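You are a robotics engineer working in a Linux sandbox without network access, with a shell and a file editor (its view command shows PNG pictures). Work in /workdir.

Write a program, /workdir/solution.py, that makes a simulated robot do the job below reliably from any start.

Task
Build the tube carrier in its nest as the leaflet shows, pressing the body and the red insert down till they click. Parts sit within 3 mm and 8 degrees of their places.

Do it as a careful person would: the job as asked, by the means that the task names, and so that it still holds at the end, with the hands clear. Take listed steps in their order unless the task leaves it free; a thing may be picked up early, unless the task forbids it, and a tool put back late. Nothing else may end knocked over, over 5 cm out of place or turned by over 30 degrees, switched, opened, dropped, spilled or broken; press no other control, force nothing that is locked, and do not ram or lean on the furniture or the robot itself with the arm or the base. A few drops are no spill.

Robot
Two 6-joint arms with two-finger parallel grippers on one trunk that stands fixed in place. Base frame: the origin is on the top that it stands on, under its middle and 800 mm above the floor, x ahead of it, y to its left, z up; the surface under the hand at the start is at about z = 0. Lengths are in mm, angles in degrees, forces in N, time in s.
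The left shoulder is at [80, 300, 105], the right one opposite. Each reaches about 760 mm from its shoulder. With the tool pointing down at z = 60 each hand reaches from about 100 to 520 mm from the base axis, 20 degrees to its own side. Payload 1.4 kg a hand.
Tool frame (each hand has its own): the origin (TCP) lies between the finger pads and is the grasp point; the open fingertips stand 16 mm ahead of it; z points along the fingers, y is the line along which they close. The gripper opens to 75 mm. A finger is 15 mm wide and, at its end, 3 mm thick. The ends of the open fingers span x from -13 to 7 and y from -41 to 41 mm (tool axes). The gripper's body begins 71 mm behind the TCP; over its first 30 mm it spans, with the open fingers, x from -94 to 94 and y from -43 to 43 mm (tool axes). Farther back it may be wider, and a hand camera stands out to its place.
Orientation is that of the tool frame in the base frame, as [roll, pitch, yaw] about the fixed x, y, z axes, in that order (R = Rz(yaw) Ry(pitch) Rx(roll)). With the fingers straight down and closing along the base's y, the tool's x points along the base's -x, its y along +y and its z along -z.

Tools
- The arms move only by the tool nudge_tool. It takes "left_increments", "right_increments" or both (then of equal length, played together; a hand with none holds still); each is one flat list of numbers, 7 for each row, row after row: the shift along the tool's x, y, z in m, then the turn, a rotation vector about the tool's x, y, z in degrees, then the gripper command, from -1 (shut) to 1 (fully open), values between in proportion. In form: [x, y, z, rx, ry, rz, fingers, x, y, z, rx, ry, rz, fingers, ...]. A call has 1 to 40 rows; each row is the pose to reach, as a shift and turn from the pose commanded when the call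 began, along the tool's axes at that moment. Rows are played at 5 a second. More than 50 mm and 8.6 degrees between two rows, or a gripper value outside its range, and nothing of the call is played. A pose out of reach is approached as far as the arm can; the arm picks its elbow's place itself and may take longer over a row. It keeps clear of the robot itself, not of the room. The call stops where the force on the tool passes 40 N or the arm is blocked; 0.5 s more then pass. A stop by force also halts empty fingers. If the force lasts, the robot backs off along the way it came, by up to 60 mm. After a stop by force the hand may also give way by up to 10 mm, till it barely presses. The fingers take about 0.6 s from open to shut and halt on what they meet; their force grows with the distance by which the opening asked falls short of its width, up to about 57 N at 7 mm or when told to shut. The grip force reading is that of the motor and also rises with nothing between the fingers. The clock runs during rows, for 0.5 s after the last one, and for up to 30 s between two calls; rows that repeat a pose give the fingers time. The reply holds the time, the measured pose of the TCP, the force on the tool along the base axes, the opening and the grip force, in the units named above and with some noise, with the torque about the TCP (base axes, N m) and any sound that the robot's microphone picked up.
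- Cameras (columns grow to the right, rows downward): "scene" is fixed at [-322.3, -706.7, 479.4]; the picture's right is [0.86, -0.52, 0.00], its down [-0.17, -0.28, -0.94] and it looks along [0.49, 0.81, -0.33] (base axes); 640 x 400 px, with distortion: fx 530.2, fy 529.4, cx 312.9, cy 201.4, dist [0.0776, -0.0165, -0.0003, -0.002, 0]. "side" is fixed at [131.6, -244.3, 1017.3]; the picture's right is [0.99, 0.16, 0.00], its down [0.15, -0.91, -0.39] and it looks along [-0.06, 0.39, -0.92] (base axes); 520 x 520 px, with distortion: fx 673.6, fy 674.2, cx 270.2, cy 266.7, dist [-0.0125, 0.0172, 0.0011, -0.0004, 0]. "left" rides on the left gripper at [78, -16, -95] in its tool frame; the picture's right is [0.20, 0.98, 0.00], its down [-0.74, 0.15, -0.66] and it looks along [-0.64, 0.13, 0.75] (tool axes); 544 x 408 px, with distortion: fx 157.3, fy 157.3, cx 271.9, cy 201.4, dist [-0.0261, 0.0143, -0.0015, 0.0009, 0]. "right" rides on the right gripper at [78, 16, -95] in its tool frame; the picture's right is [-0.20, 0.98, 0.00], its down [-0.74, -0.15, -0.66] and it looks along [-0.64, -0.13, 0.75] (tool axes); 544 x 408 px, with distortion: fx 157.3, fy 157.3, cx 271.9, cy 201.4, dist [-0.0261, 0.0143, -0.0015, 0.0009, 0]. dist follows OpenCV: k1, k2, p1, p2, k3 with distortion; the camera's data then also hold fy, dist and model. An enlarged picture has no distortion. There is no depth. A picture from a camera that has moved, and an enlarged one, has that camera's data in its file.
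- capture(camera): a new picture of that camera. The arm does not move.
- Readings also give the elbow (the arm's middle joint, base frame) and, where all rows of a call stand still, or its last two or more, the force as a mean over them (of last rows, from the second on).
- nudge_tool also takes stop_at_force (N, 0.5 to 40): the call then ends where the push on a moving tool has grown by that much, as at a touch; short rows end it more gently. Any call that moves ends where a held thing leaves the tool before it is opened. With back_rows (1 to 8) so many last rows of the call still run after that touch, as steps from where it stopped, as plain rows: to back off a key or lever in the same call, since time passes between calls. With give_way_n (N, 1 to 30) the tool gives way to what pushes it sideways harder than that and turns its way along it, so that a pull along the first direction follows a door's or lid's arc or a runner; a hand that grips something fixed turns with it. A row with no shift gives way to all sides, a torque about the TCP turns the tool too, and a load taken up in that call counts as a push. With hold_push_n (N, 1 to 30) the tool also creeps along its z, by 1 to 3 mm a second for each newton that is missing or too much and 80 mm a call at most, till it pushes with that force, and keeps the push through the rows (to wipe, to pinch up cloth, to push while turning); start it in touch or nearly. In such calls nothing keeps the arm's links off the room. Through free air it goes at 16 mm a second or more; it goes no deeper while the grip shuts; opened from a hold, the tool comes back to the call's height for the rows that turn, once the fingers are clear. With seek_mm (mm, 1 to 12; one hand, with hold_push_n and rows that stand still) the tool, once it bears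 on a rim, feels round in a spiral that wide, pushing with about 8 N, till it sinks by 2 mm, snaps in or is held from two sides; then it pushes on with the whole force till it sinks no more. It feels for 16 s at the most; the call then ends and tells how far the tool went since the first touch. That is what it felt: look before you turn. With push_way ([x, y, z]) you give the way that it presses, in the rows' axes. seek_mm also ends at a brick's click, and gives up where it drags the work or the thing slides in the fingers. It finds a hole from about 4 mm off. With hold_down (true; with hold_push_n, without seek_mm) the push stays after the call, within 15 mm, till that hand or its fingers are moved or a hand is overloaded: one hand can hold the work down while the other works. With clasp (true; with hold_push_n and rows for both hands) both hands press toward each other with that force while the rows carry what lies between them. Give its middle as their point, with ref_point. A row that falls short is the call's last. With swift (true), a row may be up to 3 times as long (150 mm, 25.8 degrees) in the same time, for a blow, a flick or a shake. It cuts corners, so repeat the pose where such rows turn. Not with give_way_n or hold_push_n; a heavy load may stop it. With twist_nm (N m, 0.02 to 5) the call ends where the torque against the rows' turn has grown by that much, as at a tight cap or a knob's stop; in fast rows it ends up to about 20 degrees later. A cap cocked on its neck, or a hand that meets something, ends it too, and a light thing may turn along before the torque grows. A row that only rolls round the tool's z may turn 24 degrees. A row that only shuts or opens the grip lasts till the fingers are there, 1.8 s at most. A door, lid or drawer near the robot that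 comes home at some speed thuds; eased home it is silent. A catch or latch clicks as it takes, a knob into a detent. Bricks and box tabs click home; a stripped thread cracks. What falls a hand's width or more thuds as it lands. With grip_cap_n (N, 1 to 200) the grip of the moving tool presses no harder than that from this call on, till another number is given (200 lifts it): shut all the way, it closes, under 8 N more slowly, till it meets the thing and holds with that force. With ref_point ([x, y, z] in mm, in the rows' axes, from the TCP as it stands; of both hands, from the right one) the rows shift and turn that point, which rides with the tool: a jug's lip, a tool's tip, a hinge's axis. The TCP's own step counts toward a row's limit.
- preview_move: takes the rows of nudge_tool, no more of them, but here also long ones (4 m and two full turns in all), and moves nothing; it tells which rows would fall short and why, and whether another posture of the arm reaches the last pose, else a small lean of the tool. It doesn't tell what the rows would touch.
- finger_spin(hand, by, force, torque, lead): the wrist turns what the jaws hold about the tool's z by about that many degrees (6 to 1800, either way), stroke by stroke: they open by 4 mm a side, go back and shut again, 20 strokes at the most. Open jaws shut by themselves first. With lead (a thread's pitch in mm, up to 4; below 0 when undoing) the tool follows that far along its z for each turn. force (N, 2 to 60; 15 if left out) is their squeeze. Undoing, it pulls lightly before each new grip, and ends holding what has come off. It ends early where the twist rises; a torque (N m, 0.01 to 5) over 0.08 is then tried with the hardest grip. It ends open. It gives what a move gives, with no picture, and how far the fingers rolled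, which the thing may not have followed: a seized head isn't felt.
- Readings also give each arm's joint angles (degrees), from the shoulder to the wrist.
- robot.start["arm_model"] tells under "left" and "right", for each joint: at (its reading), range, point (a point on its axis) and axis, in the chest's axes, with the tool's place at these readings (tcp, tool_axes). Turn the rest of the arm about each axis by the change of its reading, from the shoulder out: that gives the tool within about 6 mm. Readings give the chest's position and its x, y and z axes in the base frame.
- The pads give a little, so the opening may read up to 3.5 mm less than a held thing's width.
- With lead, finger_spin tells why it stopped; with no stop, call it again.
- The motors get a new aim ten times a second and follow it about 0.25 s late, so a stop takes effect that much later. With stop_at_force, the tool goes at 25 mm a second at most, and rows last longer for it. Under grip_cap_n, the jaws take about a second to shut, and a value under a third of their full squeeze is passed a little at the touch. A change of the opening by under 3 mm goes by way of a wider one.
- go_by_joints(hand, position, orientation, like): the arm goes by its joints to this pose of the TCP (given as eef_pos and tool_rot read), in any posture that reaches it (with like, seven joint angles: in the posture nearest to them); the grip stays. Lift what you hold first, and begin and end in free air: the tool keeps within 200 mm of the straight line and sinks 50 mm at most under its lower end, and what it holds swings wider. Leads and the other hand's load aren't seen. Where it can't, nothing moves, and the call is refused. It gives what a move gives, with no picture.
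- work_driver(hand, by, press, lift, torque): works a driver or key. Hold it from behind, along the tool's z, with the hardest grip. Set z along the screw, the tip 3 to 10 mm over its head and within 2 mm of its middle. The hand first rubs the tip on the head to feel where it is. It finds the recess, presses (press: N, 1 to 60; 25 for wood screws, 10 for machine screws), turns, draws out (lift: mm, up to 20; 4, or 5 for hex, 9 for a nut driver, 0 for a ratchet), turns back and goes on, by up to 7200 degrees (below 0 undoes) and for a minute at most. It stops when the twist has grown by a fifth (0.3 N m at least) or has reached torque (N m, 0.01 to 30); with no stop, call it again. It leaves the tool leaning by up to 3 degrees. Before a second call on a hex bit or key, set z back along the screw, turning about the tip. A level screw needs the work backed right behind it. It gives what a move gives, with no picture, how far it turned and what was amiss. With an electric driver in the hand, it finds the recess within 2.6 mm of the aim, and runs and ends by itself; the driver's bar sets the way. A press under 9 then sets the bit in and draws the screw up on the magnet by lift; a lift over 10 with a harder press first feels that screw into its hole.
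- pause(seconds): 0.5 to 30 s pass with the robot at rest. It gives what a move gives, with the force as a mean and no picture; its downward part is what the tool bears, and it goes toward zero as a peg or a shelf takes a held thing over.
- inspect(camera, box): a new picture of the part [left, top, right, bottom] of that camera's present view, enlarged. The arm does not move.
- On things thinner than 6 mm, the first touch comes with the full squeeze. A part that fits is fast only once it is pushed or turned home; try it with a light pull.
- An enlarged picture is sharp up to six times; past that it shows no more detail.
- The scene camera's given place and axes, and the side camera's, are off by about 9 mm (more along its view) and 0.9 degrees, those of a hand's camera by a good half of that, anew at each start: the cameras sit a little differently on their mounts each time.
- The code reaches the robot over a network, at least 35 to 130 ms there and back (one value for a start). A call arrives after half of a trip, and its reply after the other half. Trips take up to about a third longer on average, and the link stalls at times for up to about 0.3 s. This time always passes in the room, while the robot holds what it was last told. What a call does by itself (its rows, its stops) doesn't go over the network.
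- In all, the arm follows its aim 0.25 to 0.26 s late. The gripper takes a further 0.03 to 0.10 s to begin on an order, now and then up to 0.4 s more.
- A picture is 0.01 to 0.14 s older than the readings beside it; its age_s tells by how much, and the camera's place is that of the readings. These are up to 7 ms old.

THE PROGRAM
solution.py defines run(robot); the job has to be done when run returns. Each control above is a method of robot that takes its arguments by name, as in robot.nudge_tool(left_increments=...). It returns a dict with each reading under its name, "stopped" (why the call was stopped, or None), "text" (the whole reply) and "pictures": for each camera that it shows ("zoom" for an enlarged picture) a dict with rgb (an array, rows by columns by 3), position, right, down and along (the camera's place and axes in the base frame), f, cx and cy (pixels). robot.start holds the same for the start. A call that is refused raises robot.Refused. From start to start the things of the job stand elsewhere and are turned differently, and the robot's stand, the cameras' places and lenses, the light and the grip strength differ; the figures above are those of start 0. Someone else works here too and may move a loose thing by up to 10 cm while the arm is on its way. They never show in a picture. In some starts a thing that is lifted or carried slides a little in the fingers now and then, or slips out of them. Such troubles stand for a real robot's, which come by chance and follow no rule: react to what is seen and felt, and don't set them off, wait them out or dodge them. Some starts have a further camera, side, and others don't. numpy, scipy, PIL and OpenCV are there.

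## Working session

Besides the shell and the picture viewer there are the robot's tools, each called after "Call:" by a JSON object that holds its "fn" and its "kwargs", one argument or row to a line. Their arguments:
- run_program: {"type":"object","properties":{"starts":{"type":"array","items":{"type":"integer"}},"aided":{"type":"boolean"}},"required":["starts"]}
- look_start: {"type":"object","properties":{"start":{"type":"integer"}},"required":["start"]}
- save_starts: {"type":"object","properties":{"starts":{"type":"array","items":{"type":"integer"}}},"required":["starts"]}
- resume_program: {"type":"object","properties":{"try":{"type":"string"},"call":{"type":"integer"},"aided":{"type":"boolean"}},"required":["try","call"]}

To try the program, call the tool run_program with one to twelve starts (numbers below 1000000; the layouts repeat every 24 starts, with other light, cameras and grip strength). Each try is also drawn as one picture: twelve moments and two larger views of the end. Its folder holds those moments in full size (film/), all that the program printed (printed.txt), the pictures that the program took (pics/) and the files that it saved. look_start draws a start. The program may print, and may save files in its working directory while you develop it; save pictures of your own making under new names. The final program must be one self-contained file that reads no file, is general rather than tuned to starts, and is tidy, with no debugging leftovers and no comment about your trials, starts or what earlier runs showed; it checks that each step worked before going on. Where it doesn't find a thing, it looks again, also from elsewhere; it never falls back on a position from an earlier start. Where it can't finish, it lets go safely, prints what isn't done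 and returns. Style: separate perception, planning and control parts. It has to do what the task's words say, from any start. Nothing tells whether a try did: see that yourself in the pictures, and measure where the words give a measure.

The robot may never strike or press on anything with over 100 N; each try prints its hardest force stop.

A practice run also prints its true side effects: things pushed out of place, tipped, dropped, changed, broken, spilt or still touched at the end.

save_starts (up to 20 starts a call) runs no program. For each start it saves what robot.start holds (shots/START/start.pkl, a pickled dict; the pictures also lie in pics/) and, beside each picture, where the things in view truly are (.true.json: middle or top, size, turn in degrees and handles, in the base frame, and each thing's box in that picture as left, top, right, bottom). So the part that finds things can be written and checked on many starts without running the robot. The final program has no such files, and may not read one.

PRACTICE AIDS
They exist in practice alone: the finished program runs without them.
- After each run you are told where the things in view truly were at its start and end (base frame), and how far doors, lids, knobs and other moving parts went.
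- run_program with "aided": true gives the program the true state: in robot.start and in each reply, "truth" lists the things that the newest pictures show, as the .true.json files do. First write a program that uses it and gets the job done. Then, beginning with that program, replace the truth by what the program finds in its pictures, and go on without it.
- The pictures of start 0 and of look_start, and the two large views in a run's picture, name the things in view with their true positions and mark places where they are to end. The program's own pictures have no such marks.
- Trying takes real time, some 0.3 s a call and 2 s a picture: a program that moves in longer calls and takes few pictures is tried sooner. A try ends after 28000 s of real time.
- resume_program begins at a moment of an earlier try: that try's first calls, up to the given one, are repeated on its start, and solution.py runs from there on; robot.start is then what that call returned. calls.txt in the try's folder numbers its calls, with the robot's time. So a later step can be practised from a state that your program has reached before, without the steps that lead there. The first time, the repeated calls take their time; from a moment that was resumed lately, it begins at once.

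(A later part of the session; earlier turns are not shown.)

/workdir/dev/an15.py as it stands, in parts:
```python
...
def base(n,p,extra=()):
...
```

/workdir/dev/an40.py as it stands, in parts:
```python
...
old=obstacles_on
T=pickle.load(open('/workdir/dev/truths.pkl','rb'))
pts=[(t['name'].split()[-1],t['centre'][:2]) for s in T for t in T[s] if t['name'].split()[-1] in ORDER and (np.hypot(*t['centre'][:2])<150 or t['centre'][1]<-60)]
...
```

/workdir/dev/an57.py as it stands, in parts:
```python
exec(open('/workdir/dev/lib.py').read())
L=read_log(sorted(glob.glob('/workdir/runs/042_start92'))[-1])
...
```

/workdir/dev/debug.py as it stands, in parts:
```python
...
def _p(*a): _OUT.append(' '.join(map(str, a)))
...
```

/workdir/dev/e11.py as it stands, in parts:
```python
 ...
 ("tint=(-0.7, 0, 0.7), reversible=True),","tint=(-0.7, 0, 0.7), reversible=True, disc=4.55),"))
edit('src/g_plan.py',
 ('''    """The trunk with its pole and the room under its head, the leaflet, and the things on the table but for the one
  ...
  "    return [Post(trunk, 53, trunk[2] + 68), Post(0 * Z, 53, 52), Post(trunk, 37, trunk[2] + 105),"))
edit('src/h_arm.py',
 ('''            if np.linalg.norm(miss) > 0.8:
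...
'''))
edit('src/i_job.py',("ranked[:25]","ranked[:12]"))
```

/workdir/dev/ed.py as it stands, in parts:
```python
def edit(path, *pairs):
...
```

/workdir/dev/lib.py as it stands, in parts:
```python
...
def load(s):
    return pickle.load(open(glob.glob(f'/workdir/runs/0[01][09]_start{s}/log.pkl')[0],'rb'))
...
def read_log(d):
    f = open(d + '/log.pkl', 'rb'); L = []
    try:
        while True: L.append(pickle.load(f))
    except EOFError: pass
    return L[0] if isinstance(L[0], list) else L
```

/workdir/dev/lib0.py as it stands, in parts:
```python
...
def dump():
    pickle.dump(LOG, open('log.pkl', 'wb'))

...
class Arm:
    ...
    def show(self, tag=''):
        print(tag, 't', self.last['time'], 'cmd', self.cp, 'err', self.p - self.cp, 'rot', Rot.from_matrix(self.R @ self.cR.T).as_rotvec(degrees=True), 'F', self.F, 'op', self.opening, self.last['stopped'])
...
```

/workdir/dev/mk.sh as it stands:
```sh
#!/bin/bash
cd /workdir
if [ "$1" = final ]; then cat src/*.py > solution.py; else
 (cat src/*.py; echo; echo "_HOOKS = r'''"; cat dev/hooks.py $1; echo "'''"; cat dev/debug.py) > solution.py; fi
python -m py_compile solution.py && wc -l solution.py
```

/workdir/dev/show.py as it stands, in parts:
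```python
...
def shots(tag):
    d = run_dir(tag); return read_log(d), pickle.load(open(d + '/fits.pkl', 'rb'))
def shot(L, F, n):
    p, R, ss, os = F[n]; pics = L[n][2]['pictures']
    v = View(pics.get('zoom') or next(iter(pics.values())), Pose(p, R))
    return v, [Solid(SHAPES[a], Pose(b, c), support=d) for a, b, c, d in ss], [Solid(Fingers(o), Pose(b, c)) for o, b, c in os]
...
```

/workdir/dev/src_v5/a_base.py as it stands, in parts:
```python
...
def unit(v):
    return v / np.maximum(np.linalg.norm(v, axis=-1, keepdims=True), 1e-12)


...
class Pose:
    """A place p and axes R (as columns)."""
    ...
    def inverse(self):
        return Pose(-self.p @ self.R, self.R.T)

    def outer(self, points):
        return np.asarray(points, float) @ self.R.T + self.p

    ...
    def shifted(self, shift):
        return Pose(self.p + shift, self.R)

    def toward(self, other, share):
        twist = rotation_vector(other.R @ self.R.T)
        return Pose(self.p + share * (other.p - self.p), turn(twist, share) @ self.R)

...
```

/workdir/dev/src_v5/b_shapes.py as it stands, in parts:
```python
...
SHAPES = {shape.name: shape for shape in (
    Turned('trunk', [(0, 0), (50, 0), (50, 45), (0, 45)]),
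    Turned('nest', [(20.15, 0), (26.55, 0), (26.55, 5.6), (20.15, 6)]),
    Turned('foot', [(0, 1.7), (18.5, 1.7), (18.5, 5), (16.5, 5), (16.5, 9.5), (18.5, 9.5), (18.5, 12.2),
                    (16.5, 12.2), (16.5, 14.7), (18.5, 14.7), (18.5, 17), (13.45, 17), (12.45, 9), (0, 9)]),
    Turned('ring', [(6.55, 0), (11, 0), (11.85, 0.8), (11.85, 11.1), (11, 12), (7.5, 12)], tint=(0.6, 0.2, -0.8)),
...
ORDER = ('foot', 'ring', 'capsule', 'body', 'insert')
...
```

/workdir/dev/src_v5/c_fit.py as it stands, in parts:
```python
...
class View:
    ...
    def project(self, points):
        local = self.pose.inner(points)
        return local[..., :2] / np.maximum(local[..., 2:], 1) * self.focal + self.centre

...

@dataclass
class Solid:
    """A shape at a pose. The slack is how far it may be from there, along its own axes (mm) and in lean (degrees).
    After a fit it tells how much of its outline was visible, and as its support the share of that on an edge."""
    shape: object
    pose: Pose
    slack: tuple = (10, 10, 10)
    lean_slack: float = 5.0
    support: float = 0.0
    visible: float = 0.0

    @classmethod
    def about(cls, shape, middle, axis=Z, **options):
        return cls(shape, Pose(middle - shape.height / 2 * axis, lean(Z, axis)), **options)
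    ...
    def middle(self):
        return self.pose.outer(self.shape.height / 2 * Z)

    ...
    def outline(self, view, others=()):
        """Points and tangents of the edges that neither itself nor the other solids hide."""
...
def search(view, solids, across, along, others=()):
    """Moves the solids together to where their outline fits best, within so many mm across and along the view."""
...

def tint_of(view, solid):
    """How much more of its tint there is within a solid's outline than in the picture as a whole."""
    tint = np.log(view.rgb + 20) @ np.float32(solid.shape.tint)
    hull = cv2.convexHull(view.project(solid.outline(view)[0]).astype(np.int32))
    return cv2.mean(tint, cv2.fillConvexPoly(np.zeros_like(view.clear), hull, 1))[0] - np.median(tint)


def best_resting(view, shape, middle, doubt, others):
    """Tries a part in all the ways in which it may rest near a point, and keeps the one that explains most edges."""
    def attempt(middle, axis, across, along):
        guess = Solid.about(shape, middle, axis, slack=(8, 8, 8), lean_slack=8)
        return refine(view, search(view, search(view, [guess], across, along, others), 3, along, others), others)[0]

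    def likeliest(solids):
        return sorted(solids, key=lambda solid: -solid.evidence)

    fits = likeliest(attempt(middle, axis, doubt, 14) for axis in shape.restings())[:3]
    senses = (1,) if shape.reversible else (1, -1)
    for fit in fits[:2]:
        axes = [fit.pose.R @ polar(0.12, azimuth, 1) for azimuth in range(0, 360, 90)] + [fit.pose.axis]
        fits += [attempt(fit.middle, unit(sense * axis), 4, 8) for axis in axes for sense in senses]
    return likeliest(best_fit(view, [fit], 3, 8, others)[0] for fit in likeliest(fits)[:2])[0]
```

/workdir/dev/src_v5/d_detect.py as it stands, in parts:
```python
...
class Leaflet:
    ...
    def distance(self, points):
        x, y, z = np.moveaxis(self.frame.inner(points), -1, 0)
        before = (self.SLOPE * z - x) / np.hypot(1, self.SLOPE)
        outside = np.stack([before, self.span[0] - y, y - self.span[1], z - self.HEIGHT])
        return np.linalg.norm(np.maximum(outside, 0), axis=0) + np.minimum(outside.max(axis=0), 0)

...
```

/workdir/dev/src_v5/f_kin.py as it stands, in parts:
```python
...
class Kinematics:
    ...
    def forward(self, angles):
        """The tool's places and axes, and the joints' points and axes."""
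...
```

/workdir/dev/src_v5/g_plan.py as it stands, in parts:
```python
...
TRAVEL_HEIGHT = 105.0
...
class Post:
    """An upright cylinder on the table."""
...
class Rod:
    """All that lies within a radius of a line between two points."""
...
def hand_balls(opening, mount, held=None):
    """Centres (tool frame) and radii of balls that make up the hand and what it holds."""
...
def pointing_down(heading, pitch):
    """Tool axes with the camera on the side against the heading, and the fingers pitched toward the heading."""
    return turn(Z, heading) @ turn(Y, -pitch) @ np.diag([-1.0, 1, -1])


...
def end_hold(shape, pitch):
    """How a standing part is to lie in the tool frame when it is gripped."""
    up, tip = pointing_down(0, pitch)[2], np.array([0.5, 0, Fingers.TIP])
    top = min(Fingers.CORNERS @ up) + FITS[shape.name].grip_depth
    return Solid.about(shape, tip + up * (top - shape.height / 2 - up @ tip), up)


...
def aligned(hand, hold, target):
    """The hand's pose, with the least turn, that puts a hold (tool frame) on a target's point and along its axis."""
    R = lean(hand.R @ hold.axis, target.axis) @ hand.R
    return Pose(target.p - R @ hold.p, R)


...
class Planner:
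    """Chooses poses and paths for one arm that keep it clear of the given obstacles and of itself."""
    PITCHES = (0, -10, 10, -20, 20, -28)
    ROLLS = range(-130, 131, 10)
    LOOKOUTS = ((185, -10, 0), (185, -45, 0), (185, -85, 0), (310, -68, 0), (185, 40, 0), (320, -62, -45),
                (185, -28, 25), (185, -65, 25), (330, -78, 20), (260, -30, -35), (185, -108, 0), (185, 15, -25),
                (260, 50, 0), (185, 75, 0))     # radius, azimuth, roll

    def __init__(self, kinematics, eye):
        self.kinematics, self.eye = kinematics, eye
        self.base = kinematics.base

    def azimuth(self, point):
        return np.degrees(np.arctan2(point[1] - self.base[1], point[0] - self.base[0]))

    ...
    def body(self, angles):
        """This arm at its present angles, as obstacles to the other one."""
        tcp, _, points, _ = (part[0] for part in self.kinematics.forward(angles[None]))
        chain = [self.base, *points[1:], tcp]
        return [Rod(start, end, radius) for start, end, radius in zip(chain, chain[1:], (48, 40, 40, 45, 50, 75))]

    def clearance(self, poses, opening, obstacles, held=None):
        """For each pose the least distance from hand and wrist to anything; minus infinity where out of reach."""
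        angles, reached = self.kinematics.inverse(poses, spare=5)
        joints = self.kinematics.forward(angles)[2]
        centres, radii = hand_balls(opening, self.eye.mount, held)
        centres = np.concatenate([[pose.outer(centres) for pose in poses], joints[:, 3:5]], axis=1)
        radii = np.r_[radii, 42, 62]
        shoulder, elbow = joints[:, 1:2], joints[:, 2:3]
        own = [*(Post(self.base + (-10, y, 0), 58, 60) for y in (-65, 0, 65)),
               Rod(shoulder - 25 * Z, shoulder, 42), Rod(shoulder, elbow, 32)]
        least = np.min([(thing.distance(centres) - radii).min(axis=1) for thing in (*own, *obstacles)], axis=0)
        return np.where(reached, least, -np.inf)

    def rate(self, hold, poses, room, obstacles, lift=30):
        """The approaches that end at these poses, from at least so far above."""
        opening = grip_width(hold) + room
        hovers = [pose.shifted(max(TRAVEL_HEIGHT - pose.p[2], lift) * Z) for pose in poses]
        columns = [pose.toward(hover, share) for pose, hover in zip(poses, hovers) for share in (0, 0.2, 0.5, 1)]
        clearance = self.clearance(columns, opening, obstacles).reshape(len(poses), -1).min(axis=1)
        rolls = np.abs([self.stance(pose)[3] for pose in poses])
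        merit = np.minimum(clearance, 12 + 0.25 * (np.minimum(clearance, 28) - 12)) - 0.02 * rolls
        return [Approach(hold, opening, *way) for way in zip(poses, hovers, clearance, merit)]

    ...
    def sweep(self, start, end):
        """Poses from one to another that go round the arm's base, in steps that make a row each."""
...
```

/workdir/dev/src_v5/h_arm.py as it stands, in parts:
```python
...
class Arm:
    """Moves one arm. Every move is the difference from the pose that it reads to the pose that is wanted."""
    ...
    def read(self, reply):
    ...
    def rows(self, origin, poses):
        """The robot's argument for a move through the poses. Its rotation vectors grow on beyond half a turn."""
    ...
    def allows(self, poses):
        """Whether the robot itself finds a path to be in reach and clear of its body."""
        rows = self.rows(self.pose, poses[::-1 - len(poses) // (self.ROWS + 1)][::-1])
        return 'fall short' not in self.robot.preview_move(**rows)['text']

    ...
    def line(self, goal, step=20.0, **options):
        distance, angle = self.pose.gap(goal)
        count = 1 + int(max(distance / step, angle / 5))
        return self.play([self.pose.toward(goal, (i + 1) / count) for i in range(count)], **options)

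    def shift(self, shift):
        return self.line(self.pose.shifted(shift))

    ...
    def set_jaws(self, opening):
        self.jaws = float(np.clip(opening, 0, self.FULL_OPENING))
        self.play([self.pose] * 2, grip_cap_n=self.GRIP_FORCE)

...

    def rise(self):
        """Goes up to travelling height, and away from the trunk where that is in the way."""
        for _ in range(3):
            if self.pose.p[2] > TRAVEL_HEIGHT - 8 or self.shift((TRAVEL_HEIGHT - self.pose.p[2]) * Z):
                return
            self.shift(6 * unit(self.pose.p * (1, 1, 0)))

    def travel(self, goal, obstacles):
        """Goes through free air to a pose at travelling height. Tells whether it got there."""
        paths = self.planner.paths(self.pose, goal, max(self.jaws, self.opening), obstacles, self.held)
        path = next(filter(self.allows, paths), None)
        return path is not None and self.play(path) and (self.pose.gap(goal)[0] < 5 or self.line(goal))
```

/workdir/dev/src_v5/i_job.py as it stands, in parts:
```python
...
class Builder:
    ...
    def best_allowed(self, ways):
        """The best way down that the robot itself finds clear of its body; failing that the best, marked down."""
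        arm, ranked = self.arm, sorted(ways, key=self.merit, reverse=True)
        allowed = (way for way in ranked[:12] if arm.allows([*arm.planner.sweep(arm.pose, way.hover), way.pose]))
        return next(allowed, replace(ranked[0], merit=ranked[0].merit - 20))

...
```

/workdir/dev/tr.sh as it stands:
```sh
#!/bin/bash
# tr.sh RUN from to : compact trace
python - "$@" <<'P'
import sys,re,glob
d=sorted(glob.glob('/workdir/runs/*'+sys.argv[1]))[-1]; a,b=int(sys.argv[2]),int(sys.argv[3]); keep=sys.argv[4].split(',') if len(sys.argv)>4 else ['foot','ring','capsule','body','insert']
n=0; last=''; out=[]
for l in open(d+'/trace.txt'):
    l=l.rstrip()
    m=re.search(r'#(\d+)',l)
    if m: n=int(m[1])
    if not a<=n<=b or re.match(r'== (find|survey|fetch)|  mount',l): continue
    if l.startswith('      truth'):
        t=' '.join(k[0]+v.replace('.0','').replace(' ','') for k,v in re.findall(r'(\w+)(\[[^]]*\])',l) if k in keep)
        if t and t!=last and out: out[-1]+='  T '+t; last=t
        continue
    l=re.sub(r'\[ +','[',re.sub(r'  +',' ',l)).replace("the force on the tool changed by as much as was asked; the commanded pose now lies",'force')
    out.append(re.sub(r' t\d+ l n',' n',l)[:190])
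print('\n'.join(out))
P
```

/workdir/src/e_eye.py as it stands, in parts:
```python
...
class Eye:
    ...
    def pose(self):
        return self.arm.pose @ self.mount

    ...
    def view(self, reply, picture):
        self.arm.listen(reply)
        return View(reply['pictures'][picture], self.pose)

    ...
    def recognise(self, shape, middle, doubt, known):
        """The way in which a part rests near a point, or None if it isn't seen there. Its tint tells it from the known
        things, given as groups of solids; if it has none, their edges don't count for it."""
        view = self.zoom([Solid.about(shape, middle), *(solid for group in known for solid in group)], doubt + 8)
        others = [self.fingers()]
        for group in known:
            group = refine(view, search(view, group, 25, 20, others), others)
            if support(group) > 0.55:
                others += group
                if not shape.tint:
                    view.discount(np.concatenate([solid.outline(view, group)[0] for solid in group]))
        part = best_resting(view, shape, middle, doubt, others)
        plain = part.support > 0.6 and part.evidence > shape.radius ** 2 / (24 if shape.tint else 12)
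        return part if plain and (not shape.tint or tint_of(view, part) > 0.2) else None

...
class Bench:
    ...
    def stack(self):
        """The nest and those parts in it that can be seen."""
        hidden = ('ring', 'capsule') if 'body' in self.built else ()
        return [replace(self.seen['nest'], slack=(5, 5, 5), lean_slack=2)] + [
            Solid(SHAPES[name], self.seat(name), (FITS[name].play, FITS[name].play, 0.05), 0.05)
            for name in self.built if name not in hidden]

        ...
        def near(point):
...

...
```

```bash
cd /workdir && cat > dev/an58.py <<'EOF'
exec(open('/workdir/dev/lib.py').read())
T=pickle.load(open('/workdir/dev/truths.pkl','rb')); rng=np.random.default_rng(0)
pts=[]
for s,tt in T.items():
    for t in tt:
        n=t['name'].split()[-1]
        if n in ORDER:
            d=rng.uniform(50,100,400); a=rng.uniform(0,2*np.pi,400); p=np.array(t['centre'][:2])+np.c_[d*np.cos(a),d*np.sin(a)]
            R=SHAPES[n].radius
            plate=np.hypot(np.maximum(np.abs(p[:,0]-60)-36,0),np.maximum(np.abs(p[:,1]-300)-100,0))
            keep=(plate>R+2)&(np.hypot(*p.T)>50+R+2)
            pts+=[(ORDER.index(n),*q,1/keep.sum(),pl) for q,pl in zip(p[keep],plate[keep])]
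A=np.array(pts); A[:,3]/=A[:,3].sum(); pickle.dump(A,open('/workdir/dev/movers.pkl','wb'))
r=np.hypot(A[:,1]-60,A[:,2]-300); t=np.hypot(A[:,1],A[:,2])
for lim in (60,70,80,90,100,110,120,130): print('r<%d %.3f'%(lim,A[r<lim,3].sum()))
for lim in (15,25,35,45): print('plate<%d %.3f'%(lim,A[A[:,4]<lim,3].sum()))
for lim in (65,75,85): print('trunk<%d %.3f'%(lim,A[t<lim,3].sum()))
print('y<-200 %.3f'%A[A[:,2]<-200,3].sum(),'x<20&y<60 %.3f'%A[(A[:,1]<20)&(A[:,2]<60),3].sum(), 'x<-40 %.3f'%A[A[:,1]<-40,3].sum())
EOF
python dev/an58.py
```

```text
r<60 0.001
r<70 0.004
r<80 0.009
r<90 0.017
r<100 0.027
r<110 0.041
r<120 0.058
r<130 0.083
plate<15 0.002
plate<25 0.016
plate<35 0.040
plate<45 0.064
trunk<65 0.002
trunk<75 0.011
trunk<85 0.023
y<-200 0.003 x<20&y<60 0.005 x<-40 0.011
```

```bash
cd /workdir && cat > dev/probe.py <<'EOF'
def _run_probe(robot):
    import re
    raw = robot.robot
    arm = Arm(robot, 'left'); pl = arm.planner
    arm.line(pl.pose((200, -45, 120, 0, 0)))
    def edge(az, z, roll, pitch, r0=170, r1=40):
        poses = [pl.pose((r, az, z, roll, pitch)) for r in np.linspace(r0, r1, 27)]
        path = pl.sweep(arm.pose, poses[0]); path = path[::-1 - len(path) // 12][::-1]
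        text = raw.preview_move(**arm.rows(arm.pose, path + poses))['text']
        m = re.search(r'short: row (\d+)', text)
        if not m: return '<40'
        k = int(m[1]) - len(path) - 1
        return 'path' if k < 0 else '%.0f%s' % (r0 - 5 * k, '' if 'body' in text else '*')
    for actual in (75, 20):
        arm.set_jaws(actual)
        for cmd in (75, 20):
            arm.jaws = cmd
            _p('actual', actual, 'cmd', cmd, [edge(*a) for a in ((0, 20, 90, 0), (0, 20, -90, -20), (-45, 20, 60, -30), (-90, 20, 0, -30), (-90, 20, 90, -20), (0, 20, 0, -35))])
    for jaws in (20, 50):
        arm.set_jaws(jaws)
        for z in (20, 60, 105):
            for az in (0, -45, -90):
                _p('jaws', jaws, 'z', z, 'az', az)
                for pitch in (0, -15, -30):
                    _p('  pitch %3d' % pitch, ' '.join('%5s' % edge(az, z, roll, pitch) for roll in range(-120, 121, 20)))
run = _run_probe
EOF
dev/mk.sh dev/probe.py
```

```text
1837 solution.py
```

Call:
{"fn": "run_program", "kwargs": {
  "starts": [2],
  "aided": true
}}

```text
start 2: the program ran to its end; ended at 88 s after 731 calls; force stops 0; side effects: none; picture: runs/044_start2/film.png
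truly, at the start (base frame, mm): ribbed carrier foot middle [269.0, 397.0, 9.0], turned 20.0 degrees; brass ballast ring middle [81.0, 80.0, 6.0], turned -165.0 degrees; blue chip capsule middle [146.0, -111.0, 6.0], turned -70.0 degrees; numbered carrier body middle [80.0, 140.0, 15.0], turned -125.0 degrees; red funnel insert middle [293.0, 304.0, 14.0], turned 107.0 degrees; blue plug middle [377.0, -293.0, 7.0], turned -90.0 degrees; red plug middle [377.0, -227.0, 7.0], turned -90.0 degrees; carrier leaflet middle [454.0, 302.0, 133.0], turned -90.0 degrees; red plug middle [377.0, -163.0, 7.0], turned -90.0 degrees; red lead middle [250.0, -195.0, 3.0]; green plug middle [377.0, -97.0, 7.0], turned -90.0 degrees; green plug middle [377.0, -33.0, 7.0], turned -90.0 degrees; green lead middle [250.0, -65.0, 3.0]
truly, at the end (base frame, mm): ribbed carrier foot middle [269.0, 397.0, 9.0], turned 20.0 degrees; brass ballast ring middle [81.0, 80.0, 6.0], turned -165.0 degrees; blue chip capsule middle [146.0, -111.0, 6.0], turned -70.0 degrees; numbered carrier body middle [80.0, 140.0, 15.0], turned -125.0 degrees; red funnel insert middle [293.0, 304.0, 14.0], turned 107.0 degrees; blue plug middle [377.0, -293.0, 7.0], turned -90.0 degrees; red plug middle [377.0, -227.0, 7.0], turned -90.0 degrees; red plug middle [377.0, -163.0, 7.0], turned -90.0 degrees; red lead middle [250.0, -195.0, 3.0]; green plug middle [377.0, -97.0, 7.0], turned -90.0 degrees; green lead middle [250.0, -65.0, 3.0]; carrier leaflet middle [454.0, 302.0, 133.0], turned -90.0 degrees; green plug middle [377.0, -33.0, 7.0], turned -90.0 degrees

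END calls 5 pics 0 t 48 real 479 cpu 25 mem 87
```

```bash
cd /workdir && grep -v -E "truth|^   #" runs/044_start2/trace.txt
```

```text
actual 75 cmd 75 ['125', '115', '70', 'path', '165', '90']
actual 75 cmd 20 ['125', '115', '70', 'path', '165', '90']
actual 20 cmd 75 ['105', '90', '60', 'path', '135', '90']
actual 20 cmd 20 ['105', '90', '60', 'path', '135', '90']
jaws 20 z 20 az 0
  pitch   0   125   100   100    95   130   160   160   120    85   100   105   105   120
  pitch -15   125   100    90    95   125   135   130    95    65    80    95   105   120
  pitch -30   135    90    80   100   105   105    95    80    55    60    80   100   125
jaws 20 z 20 az -45
  pitch   0   140   125   105   100   130   160   160   120    85   100   105   105   120
  pitch -15   165   130   110   100   125   130   125    95    65    80    95   105   120
  pitch -30  path   135   110   100   105   105    95    75    60    60    80   100   115
jaws 20 z 20 az -90
  pitch   0   145   135   135   135   130   155   155   120   130   135   135   135   145
  pitch -15   145  path  path  path  path  path  path   115   120   130   135   135   145
  pitch -30  path  path  path  path  path  path  path   110   120   120   130   140   155
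jaws 20 z 60 az 0
  pitch   0   115    95    95    95   120   145   140    80    85    95    95   100   115
  pitch -15   115    95    90    80   105   110   105    65    75    85    90   100   115
  pitch -30   110    90    85    80    90    90    85    60    65    75    85   100   115
jaws 20 z 60 az -45
  pitch   0   110    95    95    95   115   140   140    75    85    95    95   100   115
  pitch -15   115    95    95    85   100   105   105    80    75    85    90    95   115
  pitch -30   120   110   100    85    90    90    85    85    80    80    85   100   115
jaws 20 z 60 az -90
  pitch   0   130   125   125   125   120   140   140   120   120   125   125   125   130
  pitch -15   130  path  path  path  path   135   120   120   125   125   120   125   130
  pitch -30  path  path  path  path  path  path  path   125   130   125   125   125   140
jaws 20 z 105 az 0
  pitch   0   90*    80    75    80    80    95    90    75    80    80    80    80   90*
  pitch -15    95   75*    70    75    80    80    75    80    80    75    75    80   100
  pitch -30   100   80*   75*   75*   80*  path  path  path    80    75   75*   80*   105
jaws 20 z 105 az -45
  pitch   0   90*    80    75    80    80    90    90    75    80    80    80    80   90*
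  pitch -15    95   75*    70    75    75    80    75    75    80    75    75    80   100
  pitch -30   100   80*   75*    75    80  path  path  path    80    75   75*   80*   105
jaws 20 z 105 az -90
  pitch   0   90*    80    75    80    75    90    90    75    80    80    80    80   90*
  pitch -15    95   75*  path  path  path    80    75    75    80    75    70    80    95
  pitch -30  path  path  path  path  path  path  path  path    80   75*    75   80*   105
jaws 50 z 20 az 0
  pitch   0   135   115   110   105   130   160   160   120    90   105   115   115   130
  pitch -15   135   110   105    95   125   135   130    95    65    90   105   110   135
  pitch -30   140   105    90   100   105   105    95    80    55    65    90   105   135
jaws 50 z 20 az -45
  pitch   0   145   140   120   115   135   160   160   120    90   105   115   115   130
  pitch -15  path   150   125   120   125   130   130    95    65    90   105   110   125
  pitch -30  path   150   130   120   105   105    95    75    65    65    90   105   115
jaws 50 z 20 az -90
  pitch   0   165   150   150   145   130   155   155   120   130   145   150   150   165
  pitch -15   165  path  path  path  path  path  path  path   125   140   150   155   165
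  pitch -30  path  path  path  path  path  path  path  path   120   135   145   155  path
jaws 50 z 60 az 0
  pitch   0   130   115   110   105   120   145   140    80    90   105   115   115   130
  pitch -15   135   110   105    95   105   110   105    65    80    95   105   110   135
  pitch -30   130   105   100    85    90    90    85    60    70    85   100   110   130
jaws 50 z 60 az -45
  pitch   0   130   110   110   105   115   140   140    80    90   105   110   110   130
  pitch -15   130   110   110   105   100   105   105    85    80    95   105   110   135
  pitch -30   130   125   115   105   105   105   100    90    80    85   100   110   130
jaws 50 z 60 az -90
  pitch   0   140   140   140   135   130   140   140   120   130   135   140   140   140
  pitch -15   145  path  path  path  path   135  path   125   135   140   140   140   145
  pitch -30  path  path  path  path  path  path  path   125   135   140   140   140   155
jaws 50 z 105 az 0
  pitch   0   105    95    95    95    85    95    90    75    85    95    95   100   105
  pitch -15   115    95    90    90    90    80    75    80    90    90    90    95   115
  pitch -30   120   100    90    90    90  path  path  path    90    90    90    95   125
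jaws 50 z 105 az -45
  pitch   0   105    95    90    90    85    90    90    75    85    95    95    95   105
  pitch -15   115    95    85    90    85    80    75    80    90    90    90    95   115
  pitch -30   120   100    90    85    90  path  path  path    90    90    85    95   125
jaws 50 z 105 az -90
  pitch   0   105    95    90    90    85    90    90    75    85    95    95    95   105
  pitch -15   110    90  path  path  path    80    75    75    85    90    90    95   115
  pitch -30  path  path  path  path  path  path  path  path    90    90    85    95   125
```

```bash
cd /workdir; cat > dev/an59.py <<'EOF'
exec(open('/workdir/dev/lib.py').read())
import re
L=read_log(sorted(glob.glob('/workdir/runs/044_start2'))[-1])
class R: pass
r=R(); r.start=L[0][2]; r.Refused=Exception
arm=Arm(r,'left'); pl=arm.planner
D=[]
for l in open('/workdir/runs/044_start2/trace.txt'):
    m=re.match(r'jaws (\d+) z (\d+) az (-?\d+)',l)
    if m: jaws,z,az=map(int,m.groups())
    m=re.match(r'  pitch +(-?\d+) (.*)',l)
    if m:
        for roll,v in zip(range(-120,121,20),m[2].split()):
            if v.isdigit(): D.append((int(v)+2.5,az,z,roll,int(m[1]),jaws))
D=np.array(D); poses=[pl.pose(d[:5]) for d in D]
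ang,ok=arm.kinematics.inverse(poses,0); J=arm.kinematics.forward(ang)[2]
def box(c,hx,hy,top):
    o=np.stack([np.abs(c[:,0]-pl.base[0])-hx,np.abs(c[:,1]-pl.base[1])-hy,c[:,2]-top])
    return np.linalg.norm(np.maximum(o,0),axis=0)+np.minimum(o.max(0),0)
rows=[]
for d,pose,j in zip(D,poses,J):
    c,rad=hand_balls(d[5],arm.eye.mount); c=pose.outer(c); n=len(c)
    kind=np.where(rad==0,0,np.where(rad==21,2,1))
    b=box(c,36,100,66)-rad; sh=Rod(j[1]-25*Z,j[1],42).distance(c)-rad; up=Rod(j[1],j[2],32).distance(c)-rad
    allv=np.array([b,sh,up]); i,k=np.unravel_index(allv.argmin(),allv.shape)
    rows.append((i,kind[k],allv.min(),*d))
A=np.array(rows)
for i in range(3):
    for k in range(3):
        m=(A[:,0]==i)&(A[:,1]==k)
        if m.any(): print(['box','shoulder','upper'][i],['finger','palm','camera'][k],m.sum(),np.percentile(A[m,2],[0,10,50,90,100]).round(1))
for i,k in ((0,0),(1,0)):
  print('by roll',i,k)
  for roll in range(-120,121,20):
    m=(A[:,0]==i)&(A[:,1]==k)&(A[:,6]==roll)
    if m.any(): print('  ',roll,m.sum(),np.percentile(A[m,2],[0,50,100]).round(0))
pickle.dump((D,[(p.p,p.R) for p in poses],J),open('/workdir/dev/probe3.pkl','wb'))
EOF
python dev/an59.py
```

```text
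box finger 143 [-9.2 -4.7  1.   9.4 13.2]
box palm 3 [-7.9 -7.9 -7.8  0.2  2.2]
shoulder finger 270 [-6.2 -1.2  2.2  5.   6.7]
shoulder palm 38 [-7.3 -3.5 -0.2  3.6  5.7]
shoulder camera 40 [-6.8 -6.8  1.3  8.4  9.4]
upper camera 98 [-10.5  -7.4  -2.6   7.1  14.8]
by roll 0 0
   -120 16 [-5.  1.  6.]
   -100 14 [-5. -1.  7.]
   -80 14 [-7. -1. 10.]
   -60 14 [-4. -0.  9.]
   -40 5 [-3.  6.  7.]
   20 10 [-6.  5. 10.]
   40 17 [-7.  5. 13.]
   60 15 [-9.  5. 12.]
   80 12 [ 2.  5. 10.]
   100 12 [-1.  2.  7.]
   120 14 [-5. -1.  6.]
by roll 1 0
   -120 20 [-2.  1.  4.]
   -100 21 [-3.  2.  5.]
   -80 24 [-6.  1.  5.]
   -60 22 [-2.  3.  5.]
   -40 10 [0. 3. 6.]
   20 12 [0. 5. 6.]
   40 32 [-6.  3.  6.]
   60 36 [-6.  3.  5.]
   80 36 [-6.  3.  6.]
   100 31 [-3.  2.  7.]
   120 26 [-6.  2.  4.]
```

```bash
cd /workdir && cat > dev/an60.py <<'EOF'
exec(open('/workdir/dev/lib.py').read())
L=read_log(sorted(glob.glob('/workdir/runs/044_start2'))[-1])
class R: pass
r=R(); r.start=L[0][2]; r.Refused=Exception
arm=Arm(r,'left'); pl=arm.planner
def box(c,hx=36,hy=100,top=66):
    o=np.stack([np.abs(c[...,0]-pl.base[0])-hx,np.abs(c[...,1]-pl.base[1])-hy,c[...,2]-top])
    return np.linalg.norm(np.maximum(o,0),axis=0)+np.minimum(o.max(0),0)
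def clear(poses,opening):
    angles,reached=pl.kinematics.inverse(poses,5); joints=pl.kinematics.forward(angles)[2]
    centres,radii=hand_balls(opening,arm.eye.mount)
    centres=np.concatenate([[p.outer(centres) for p in poses],joints[:,3:5]],axis=1); radii=np.r_[radii,42,62]
    sh,el=joints[:,1:2],joints[:,2:3]
    rest=np.minimum(Rod(sh-25*Z,sh,42).distance(centres),Rod(sh,el,32).distance(centres))
    old=np.min([Post(pl.base+(-10,y,0),58,60).distance(centres) for y in (-65,0,65)],axis=0)
    f=lambda d:np.where(reached,(np.minimum(rest,d)-radii).min(1),-99)
    return f(old),f(box(centres))
A=pickle.load(open('/workdir/dev/movers.pkl','rb'))
rr=np.hypot(A[:,1]-60,A[:,2]-300); near=(rr<150)&((rr<110)|(A[:,4]<45)); tot=A[near,3].sum()
rng=np.random.default_rng(0); idx=rng.choice(np.nonzero(near)[0],150,p=A[near,3]/tot)
out=[]
for i in idx:
    shape=SHAPES[ORDER[int(A[i,0])]]; t=np.array([A[i,1],A[i,2],4.])
    poses=[]
    for pitch in (0,-10,-20,-28):
        hold=end_hold(shape,pitch)
        poses+=[aligned(Pose(R=pointing_down(pl.azimuth(t)+roll,0)),hold.pose,Pose(t)) for roll in range(-90,91,10)]
    op=2*shape.radius+9
    def hov(p,rad):
        o=(p.p-pl.base)*(1,1,0); return p.shifted((105-p.p[2])*Z+max(0,rad-np.linalg.norm(o))*unit(o))
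    cols=[q for p in poses for q in (p,p.shifted(16*Z),p.shifted(35*Z),hov(p,0),hov(p,120))]
    o,b=(c.reshape(len(poses),5) for c in clear(cols,op))
    out.append((A[i,0],*t[:2],rr[i],o[:,:4].min(1).max(),b[:,:4].min(1).max(),b[:,[0,1,2,4]].min(1).max(),b[:,[0,1,4]].min(1).max()))
O=np.array(out); print('mass',tot)
for k,n in ((4,'old'),(5,'box'),(6,'box+slant'),(7,'box+slant16')):
    print(n,' '.join('P(c<%d)=%.4f'%(lim,tot*(O[:,k]<lim).mean()) for lim in (-2,2,5,8)))
print(O[O[:,6]<5].round(0).astype(int))
EOF
time python dev/an60.py
```

```text
mass 0.08108923622538658
old P(c<-2)=0.0168 P(c<2)=0.0216 P(c<5)=0.0281 P(c<8)=0.0362
box P(c<-2)=0.0108 P(c<2)=0.0157 P(c<5)=0.0184 P(c<8)=0.0232
box+slant P(c<-2)=0.0076 P(c<2)=0.0146 P(c<5)=0.0168 P(c<8)=0.0211
box+slant16 P(c<-2)=0.0070 P(c<2)=0.0146 P(c<5)=0.0162 P(c<8)=0.0195
[[  1 118 284  60 -99 -99 -10  -7]
 [  4 133 290  74  -3  -3  -1   0]
 [  4 123 254  78   0   0   1   1]
 [  1  -2 237  89 -10  -4   3   3]
 [  4 127 276  71  -6  -6  -3  -2]
 [  4 133 277  77  -1  -1   1   1]
 [  3  -8 240  90  -3  -1  -1  -1]
 [  1 115 325  61 -99 -99 -10  -7]
 [  3 119 249  78  -2  -2   0   0]
 [  1 122 327  68 -24 -24  -5  -5]
 [  2  90 183 121   2   5   5   5]
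 [  4 120 256  74  -3  -3   0   0]
 [  3 136 316  77  -2  -2   0   0]
 [  3 126 308  66 -99 -99  -7  -5]
 [  4 116 348  74 -13  -8  -6  -6]
 [  0 134 336  82  -7  -1   1   1]
 [  1 126 271  72  -9  -9  -3  -3]
 [  0 142 286  83   1   1   4   5]
 [  0 124 359  87  -9  -8   2   2]
 [  4 126 315  68 -12 -12  -6  -3]
 [  3 135 296  75  -4  -4  -1  -1]
 [  3  -8 240  90  -3  -1  -1  -1]
 [  1 126 271  72  -9  -9  -3  -3]
 [  4 112 307  52 -99 -99 -19 -16]
 [  4 125 289  66 -37 -37  -8  -5]
 [  1  60 184 116  -9   4   4   4]
 [  0 125 289  66 -99 -99  -6  -5]
 [  0 132 339  82  -6   1   1   1]
 [  4 114 267  63 -99 -99 -10  -7]
 [  1  -8 248  86  -8   0   0   0]
 [  3 118 258  72  -7  -7  -2  -2]]
real	0m27.333s
user	0m25.184s
sys	0m2.373s
```

```bash
cd /workdir && dev/tr.sh 042_start85 83 100 | cut -c1-170 | head -16; cat > dev/an61.py <<'EOF'
exec(open('/workdir/dev/show.py').read().split("if __name__")[0])
import re
for d in sorted(glob.glob('/workdir/runs/02[89]_*')+glob.glob('/workdir/runs/03[14]_*')+glob.glob('/workdir/runs/04[012]_*')):
    try: txt=open(d+'/trace.txt').read()
    except: continue
    ms=[m for m in re.finditer(r'#(\d+) recognise near.*-> (ring|insert|capsule) .*mid \[([^\]]*)\] ev (\d+) OK',txt)]
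    if not ms: continue
    L,F=shots(d.split('/')[-1]); out=[]
    for m in ms:
        n=int(m[1]); v,ss,o=shot(L,F,n); s=ss[0]
        logs=np.log(v.rgb+20); hull=cv2.convexHull(v.project(s.outline(v)[0]).astype(np.int32))
        ex=np.array(cv2.mean(logs,cv2.fillConvexPoly(np.zeros_like(v.clear),hull,1))[:3])-np.median(logs,axis=(0,1))
        sc={k:ex@SHAPES[k].tint for k in ('ring','capsule','insert')}
        t=[t for t in L[n][2].get('truth') or [] if t['name'].endswith(m[2])]
        off=np.linalg.norm(np.array(t[0]['centre'][:2])-s.middle[:2]) if t else 99
        other=max(v for k,v in sc.items() if k!=m[2])
        out.append('%s%s %.2f/%.2f'%('' if off<22 else 'FALSE-',m[2][0],sc[m[2]],other))
    print(d[14:],' | '.join(out[:9]))
EOF
python dev/an61.py
```

```text
 #83 n11 d[60.2 -55.4 -0.9] g40 -> p[109. 79.8 106.5] F[0.5 -0.9 0. ] op39.8  T f[183,50,15] r[50,174,6] c[0,138,6] b[290,19,15] i[130,159,14]
 #85 look nest p[188.2 56.1 10.1] lean[-0.5 -0.1] sup 0.95 | foot [0.4 -0.2 0. ] 0.87
 #86 recognise near [107.4 77.3 -7.2] -> ring p[128.3 73.3 -16.5] lean[-56.8 7.6] sup 0.04 axis [-9.9 1.3 -0. ] mid [122.3 74.1 -16.6] ev -9 no
 refreshed trunk trunk p[0. 0. 0.] lean[0. 0.] sup 0.00 clutter [] leaflet [284.6 288. 4.5]
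 #88 identify [('ring', 0.88), ('insert', 0.71), ('body', 0.57)] [51. 175. 0.] -> ring p[52.9 174.7 3.4] lean[0. -0.] sup 0.70
 way [128.5 -92.9 105. 9.7 -10. ] clear -2 merit -5 open 61
 #91 n8 d[51. -92. -20.8] g61 -> p[53.7 170.7 105.9] F[-0.1 0.8 -1. ] op61.0
 #93 recognise near [52.9 174.7 9.4] -> ring p[58.1 177.5 6.3] lean[-2. -0.2] sup 0.69 axis [-0.3 -0. 10. ] mid [57.9 177.5 12.3] ev 18 OK
 #94 identify [('capsule', 0.81)] [9. 143. 0.] -> capsule p[8.9 140. 3.4] lean[-1.9 -0.8] sup 0.78
 #95 identify [('insert', 0.94), ('ring', 0.93), ('body', 0.92), ('foot', 0.88), ('capsule', 0.58)] [139. 162. 0.] -> insert p[136.5 163.7 9.1] lean[-2.2 0.2] sup 0.86
 refreshed trunk trunk p[0. 0. 0.] lean[0. 0.] sup 0.00 clutter [] leaflet [284.6 288. 4.5]
 way [125.6 -90.9 105. 10.3 -9.9] clear -0 merit -3 open 61
 #99 n1 d[2.8 4.5 1.4] g61 -> p[55.7 174.9 104. ] F[-0.1 -0.7 0. ] op61.0
== grip #99 t119
 #100 look ring p[58.4 177.5 6.4] lean[-2.2 -0.1] sup 0.71 in tool [-15.5 0.5 96.4]
031_start25 r 0.46/0.26 | FALSE-c 0.59/-0.46 | i 0.73/0.54
031_start27 FALSE-r 0.56/0.29 | FALSE-c 0.64/-0.48 | FALSE-i 0.78/0.53
031_start33 c 0.71/-0.54 | i 0.71/0.66 | i 0.56/0.50 | i 0.57/0.39
031_start34 i 0.71/0.48 | i 0.70/0.48
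031_start35 r 0.56/0.28 | c 0.60/-0.47 | i 0.68/0.63 | i 0.58/0.64 | i 0.62/0.59 | i 0.68/0.55 | i 0.65/0.53
031_start38 r 0.50/0.27 | c 0.67/-0.49 | i 0.73/0.62 | i 0.71/0.60
031_start40 c 0.53/-0.45 | i 0.67/0.48 | i 0.59/0.41 | i 0.65/0.57
031_start47 i 0.56/0.41 | i 0.55/0.47
034_start48 r 0.50/0.27 | c 0.66/-0.50 | i 0.72/0.64
034_start50 r 0.55/0.29 | c 0.51/-0.43 | i 0.69/0.53 | i 0.53/0.50 | i 0.65/0.42 | i 0.56/0.39 | i 0.62/0.49 | i 0.65/0.49 | i 0.65/0.44
034_start51 FALSE-c 0.60/-0.46 | FALSE-i 0.68/0.46 | FALSE-i 0.55/0.36 | FALSE-i 0.55/0.37
034_start53 r 0.68/0.32 | c 0.60/-0.47 | c 0.56/-0.48 | c 0.68/-0.53 | c 0.36/-0.32 | i 0.67/0.46
034_start54 r 0.51/0.28 | c 0.76/-0.55 | i 0.73/0.62
034_start56 r 0.54/0.24 | r 0.57/0.28 | c 0.48/-0.44 | i 0.66/0.50
040_start65 c 0.48/-0.36 | c 0.64/-0.48
041_start72 r 0.44/0.26 | c 0.68/-0.52 | i 0.74/0.66 | i 0.65/0.63 | i 0.30/0.26 | i 0.64/0.45 | i 0.54/0.36 | i 0.62/0.38 | i 0.66/0.50
041_start73 r 0.50/0.26 | FALSE-c 0.62/-0.48 | i 0.73/0.58
041_start80 r 0.51/0.28 | c 0.47/-0.43 | c 0.64/-0.48 | i 0.70/0.55
041_start82 i 0.63/0.50 | i 0.66/0.44 | i 0.60/0.54 | i 0.64/0.38 | i 0.65/0.51
042_start85 FALSE-r 0.27/0.43 | r 0.50/0.28 | c 0.56/-0.46 | i 0.65/0.53
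042_start86 i 0.74/0.61
042_start88 r 0.46/0.23 | c 0.56/-0.46 | i 0.72/0.50
042_start90 r 0.52/0.27 | c 0.59/-0.45 | FALSE-i 0.63/0.47
042_start95 i 0.72/0.56
```

```bash
cd /workdir && python - <<'EOF'
import sys; sys.path.insert(0,'/workdir/dev')
from ed import edit
edit('src/c_fit.py',
 (('def tint_of(view, solid):','def best_resting'),'''def shows_tint(view, solid):
    """Whether a solid's outline holds more of its tint than the picture as a whole, and not rather another part's."""
    logarithms = np.log(view.rgb + 20)
    hull = cv2.convexHull(view.project(solid.outline(view)[0]).astype(np.int32))
    inside = cv2.mean(logarithms, cv2.fillConvexPoly(np.zeros_like(view.clear), hull, 1))[:3]
    excess = inside - np.median(logarithms, axis=(0, 1))
    strongest = max(excess @ shape.tint for shape in SHAPES.values() if shape.tint)
    return excess @ solid.shape.tint > max(0.2, strongest - 0.1)


'''))
edit('src/e_eye.py',("tint_of(view, part) > 0.2","shows_tint(view, part)"))
edit('src/g_plan.py',
 ('''@dataclass
class Rod:''','''@dataclass
class Block:
    """A box that stands square to the base axes."""
    centre: np.ndarray
    half_size: tuple

    def distance(self, points):
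        outside = np.abs(points - self.centre) - self.half_size
        return np.linalg.norm(np.maximum(outside, 0), axis=-1) + np.minimum(outside.max(axis=-1), 0)


@dataclass
class Rod:'''),
 ('''        own = [*(Post(self.base + (-10, y, 0), 58, 60) for y in (-65, 0, 65)),
               Rod(shoulder - 25 * Z, shoulder, 42), Rod(shoulder, elbow, 32)]
''','''        own = [Block(self.base, (39, 103, 68)), Rod(shoulder - 25 * Z, shoulder, 42), Rod(shoulder, elbow, 32)]
'''),
 ('''    def rate(self, hold, poses, room, obstacles, lift=30):
''','''    def above(self, pose, lift=0):
        """The pose at travelling height over another, and at least so far over it. It keeps out from the shoulder."""
        outward = (pose.p - self.base) * (1, 1, 0)
        way_out = max(self.LEAST_RADIUS - np.linalg.norm(outward), 0) * unit(outward)
        return pose.shifted(max(TRAVEL_HEIGHT - pose.p[2], lift) * Z + way_out)

    def rate(self, hold, poses, room, obstacles, lift=30):
'''),
 ('''        hovers = [pose.shifted(max(TRAVEL_HEIGHT - pose.p[2], lift) * Z) for pose in poses]
        columns = [pose.toward(hover, share) for pose, hover in zip(poses, hovers) for share in (0, 0.2, 0.5, 1)]
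''','''        hovers = [self.above(pose, lift) for pose in poses]
        columns = [step for pose, hover in zip(poses, hovers) for step in (hover, *last_stretch(pose))]
'''),
 ('''@dataclass
class Approach:
    """A way straight down:''','''def last_stretch(pose):
    """The poses by which the hand comes straight down at the end of an approach."""
    return [pose.shifted(height * Z) for height in (35, 16, 0)]


@dataclass
class Approach:
    """A way down:'''),
 ('''    ROLLS = range(-130, 131, 10)
''','''    ROLLS = range(-130, 131, 10)
    LEAST_RADIUS = 120      # from the arm's base, at travelling height
'''))
edit('src/h_arm.py',
 (('    def rise(self):','    def travel('),'''    def rise(self):
        """Goes up to travelling height, and away from the trunk or the arm's base where that is in the way."""
        for _ in range(3):
            if self.pose.p[2] > TRAVEL_HEIGHT - 8 or self.line(self.planner.above(self.pose)):
                return
            away = min(self.pose.p, self.pose.p - self.kinematics.base, key=np.linalg.norm)
            self.shift(6 * unit(away * (1, 1, 0)))

'''),
 ('''        """Whether the robot itself finds a path to be in reach and clear of its body."""''',
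  '''        """Whether the robot itself finds a path to be in reach and clear of its body, with the fingers as they are."""'''))
edit('src/i_job.py',
 ('''        allowed = (way for way in ranked[:12] if arm.allows([*arm.planner.sweep(arm.pose, way.hover), way.pose]))
''','''        if ranked[0].opening < arm.jaws:
            arm.set_jaws(ranked[0].opening)
        allowed = (way for way in ranked[:12]
                   if arm.allows(arm.planner.sweep(arm.pose, way.hover) + last_stretch(way.pose)))
'''))
EOF
cat dev/ed.py; sed -n '/^class Approach/,/^class Planner/p' src/g_plan.py; grep -n "def shows_tint" -A12 src/c_fit.py; sed -n '/def rise/,$p' src/h_arm.py; sed -n 1,45p runs/042_start92/calls.txt | cut -c1-80 | tail -12
```

```text
def edit(path, *pairs):
    s = open(path).read()
    for a, b in pairs:
        if isinstance(a, tuple):
            i = s.index(a[0]); j = s.index(a[1], i) if a[1] else len(s); s = s[:i] + b + s[j:]
        else:
            assert s.count(a) == 1, (path, a, s.count(a)); s = s.replace(a, b)
    open(path, 'w').write(s)
class Approach:
    """A way down: the part as held, the fingers' opening, the poses at its end and at its beginning, the
    least clearance and how good it is."""
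    hold: Solid
    opening: float
    pose: Pose
    hover: Pose
    clearance: float
    merit: float


class Planner:
263:def shows_tint(view, solid):
264-    """Whether a solid's outline holds more of its tint than the picture as a whole, and not rather another part's."""
265-    logarithms = np.log(view.rgb + 20)
266-    hull = cv2.convexHull(view.project(solid.outline(view)[0]).astype(np.int32))
267-    inside = cv2.mean(logarithms, cv2.fillConvexPoly(np.zeros_like(view.clear), hull, 1))[:3]
268-    excess = inside - np.median(logarithms, axis=(0, 1))
269-    strongest = max(excess @ shape.tint for shape in SHAPES.values() if shape.tint)
270-    return excess @ solid.shape.tint > max(0.2, strongest - 0.1)
271-
272-
273-def best_resting(view, shape, middle, doubt, others):
274-    """Tries a part in all the ways in which it may rest near a point, and keeps the one that explains most edges."""
275-    def attempt(middle, axis, across, along):
    def rise(self):
        """Goes up to travelling height, and away from the trunk or the arm's base where that is in the way."""
        for _ in range(3):
            if self.pose.p[2] > TRAVEL_HEIGHT - 8 or self.line(self.planner.above(self.pose)):
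                return
            away = min(self.pose.p, self.pose.p - self.kinematics.base, key=np.linalg.norm)
            self.shift(6 * unit(away * (1, 1, 0)))

    def travel(self, goal, obstacles):
        """Goes through free air to a pose at travelling height. Tells whether it got there."""
        paths = self.planner.paths(self.pose, goal, max(self.jaws, self.opening), obstacles, self.held)
        path = next(filter(self.allows, paths), None)
        return path is not None and self.play(path) and (self.pose.gap(goal)[0] < 5 or self.line(goal))


34 36.0 s nudge_tool
35 36.8 s nudge_tool
36 37.6 s nudge_tool
37 37.7 s inspect
38 39.0 s nudge_tool
39 40.2 s nudge_tool
40 40.4 s capture
41 42.7 s inspect
42 49.0 s nudge_tool
43 49.1 s capture
44 51.7 s inspect
45 58.0 s nudge_tool
```

```bash
cd /workdir && python - <<'EOF'
import sys; sys.path.insert(0,'/workdir/dev')
from ed import edit
edit('src/g_plan.py',('''    """A way down: the part as held, the fingers' opening, the poses at its end and at its beginning, the
    least clearance and how good it is."""''','''    """A way down: the part as held, the fingers' opening, the poses at its end and at its beginning, the least
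    clearance and how good it is."""'''))
EOF
dev/mk.sh
```

```text
1840 solution.py
```

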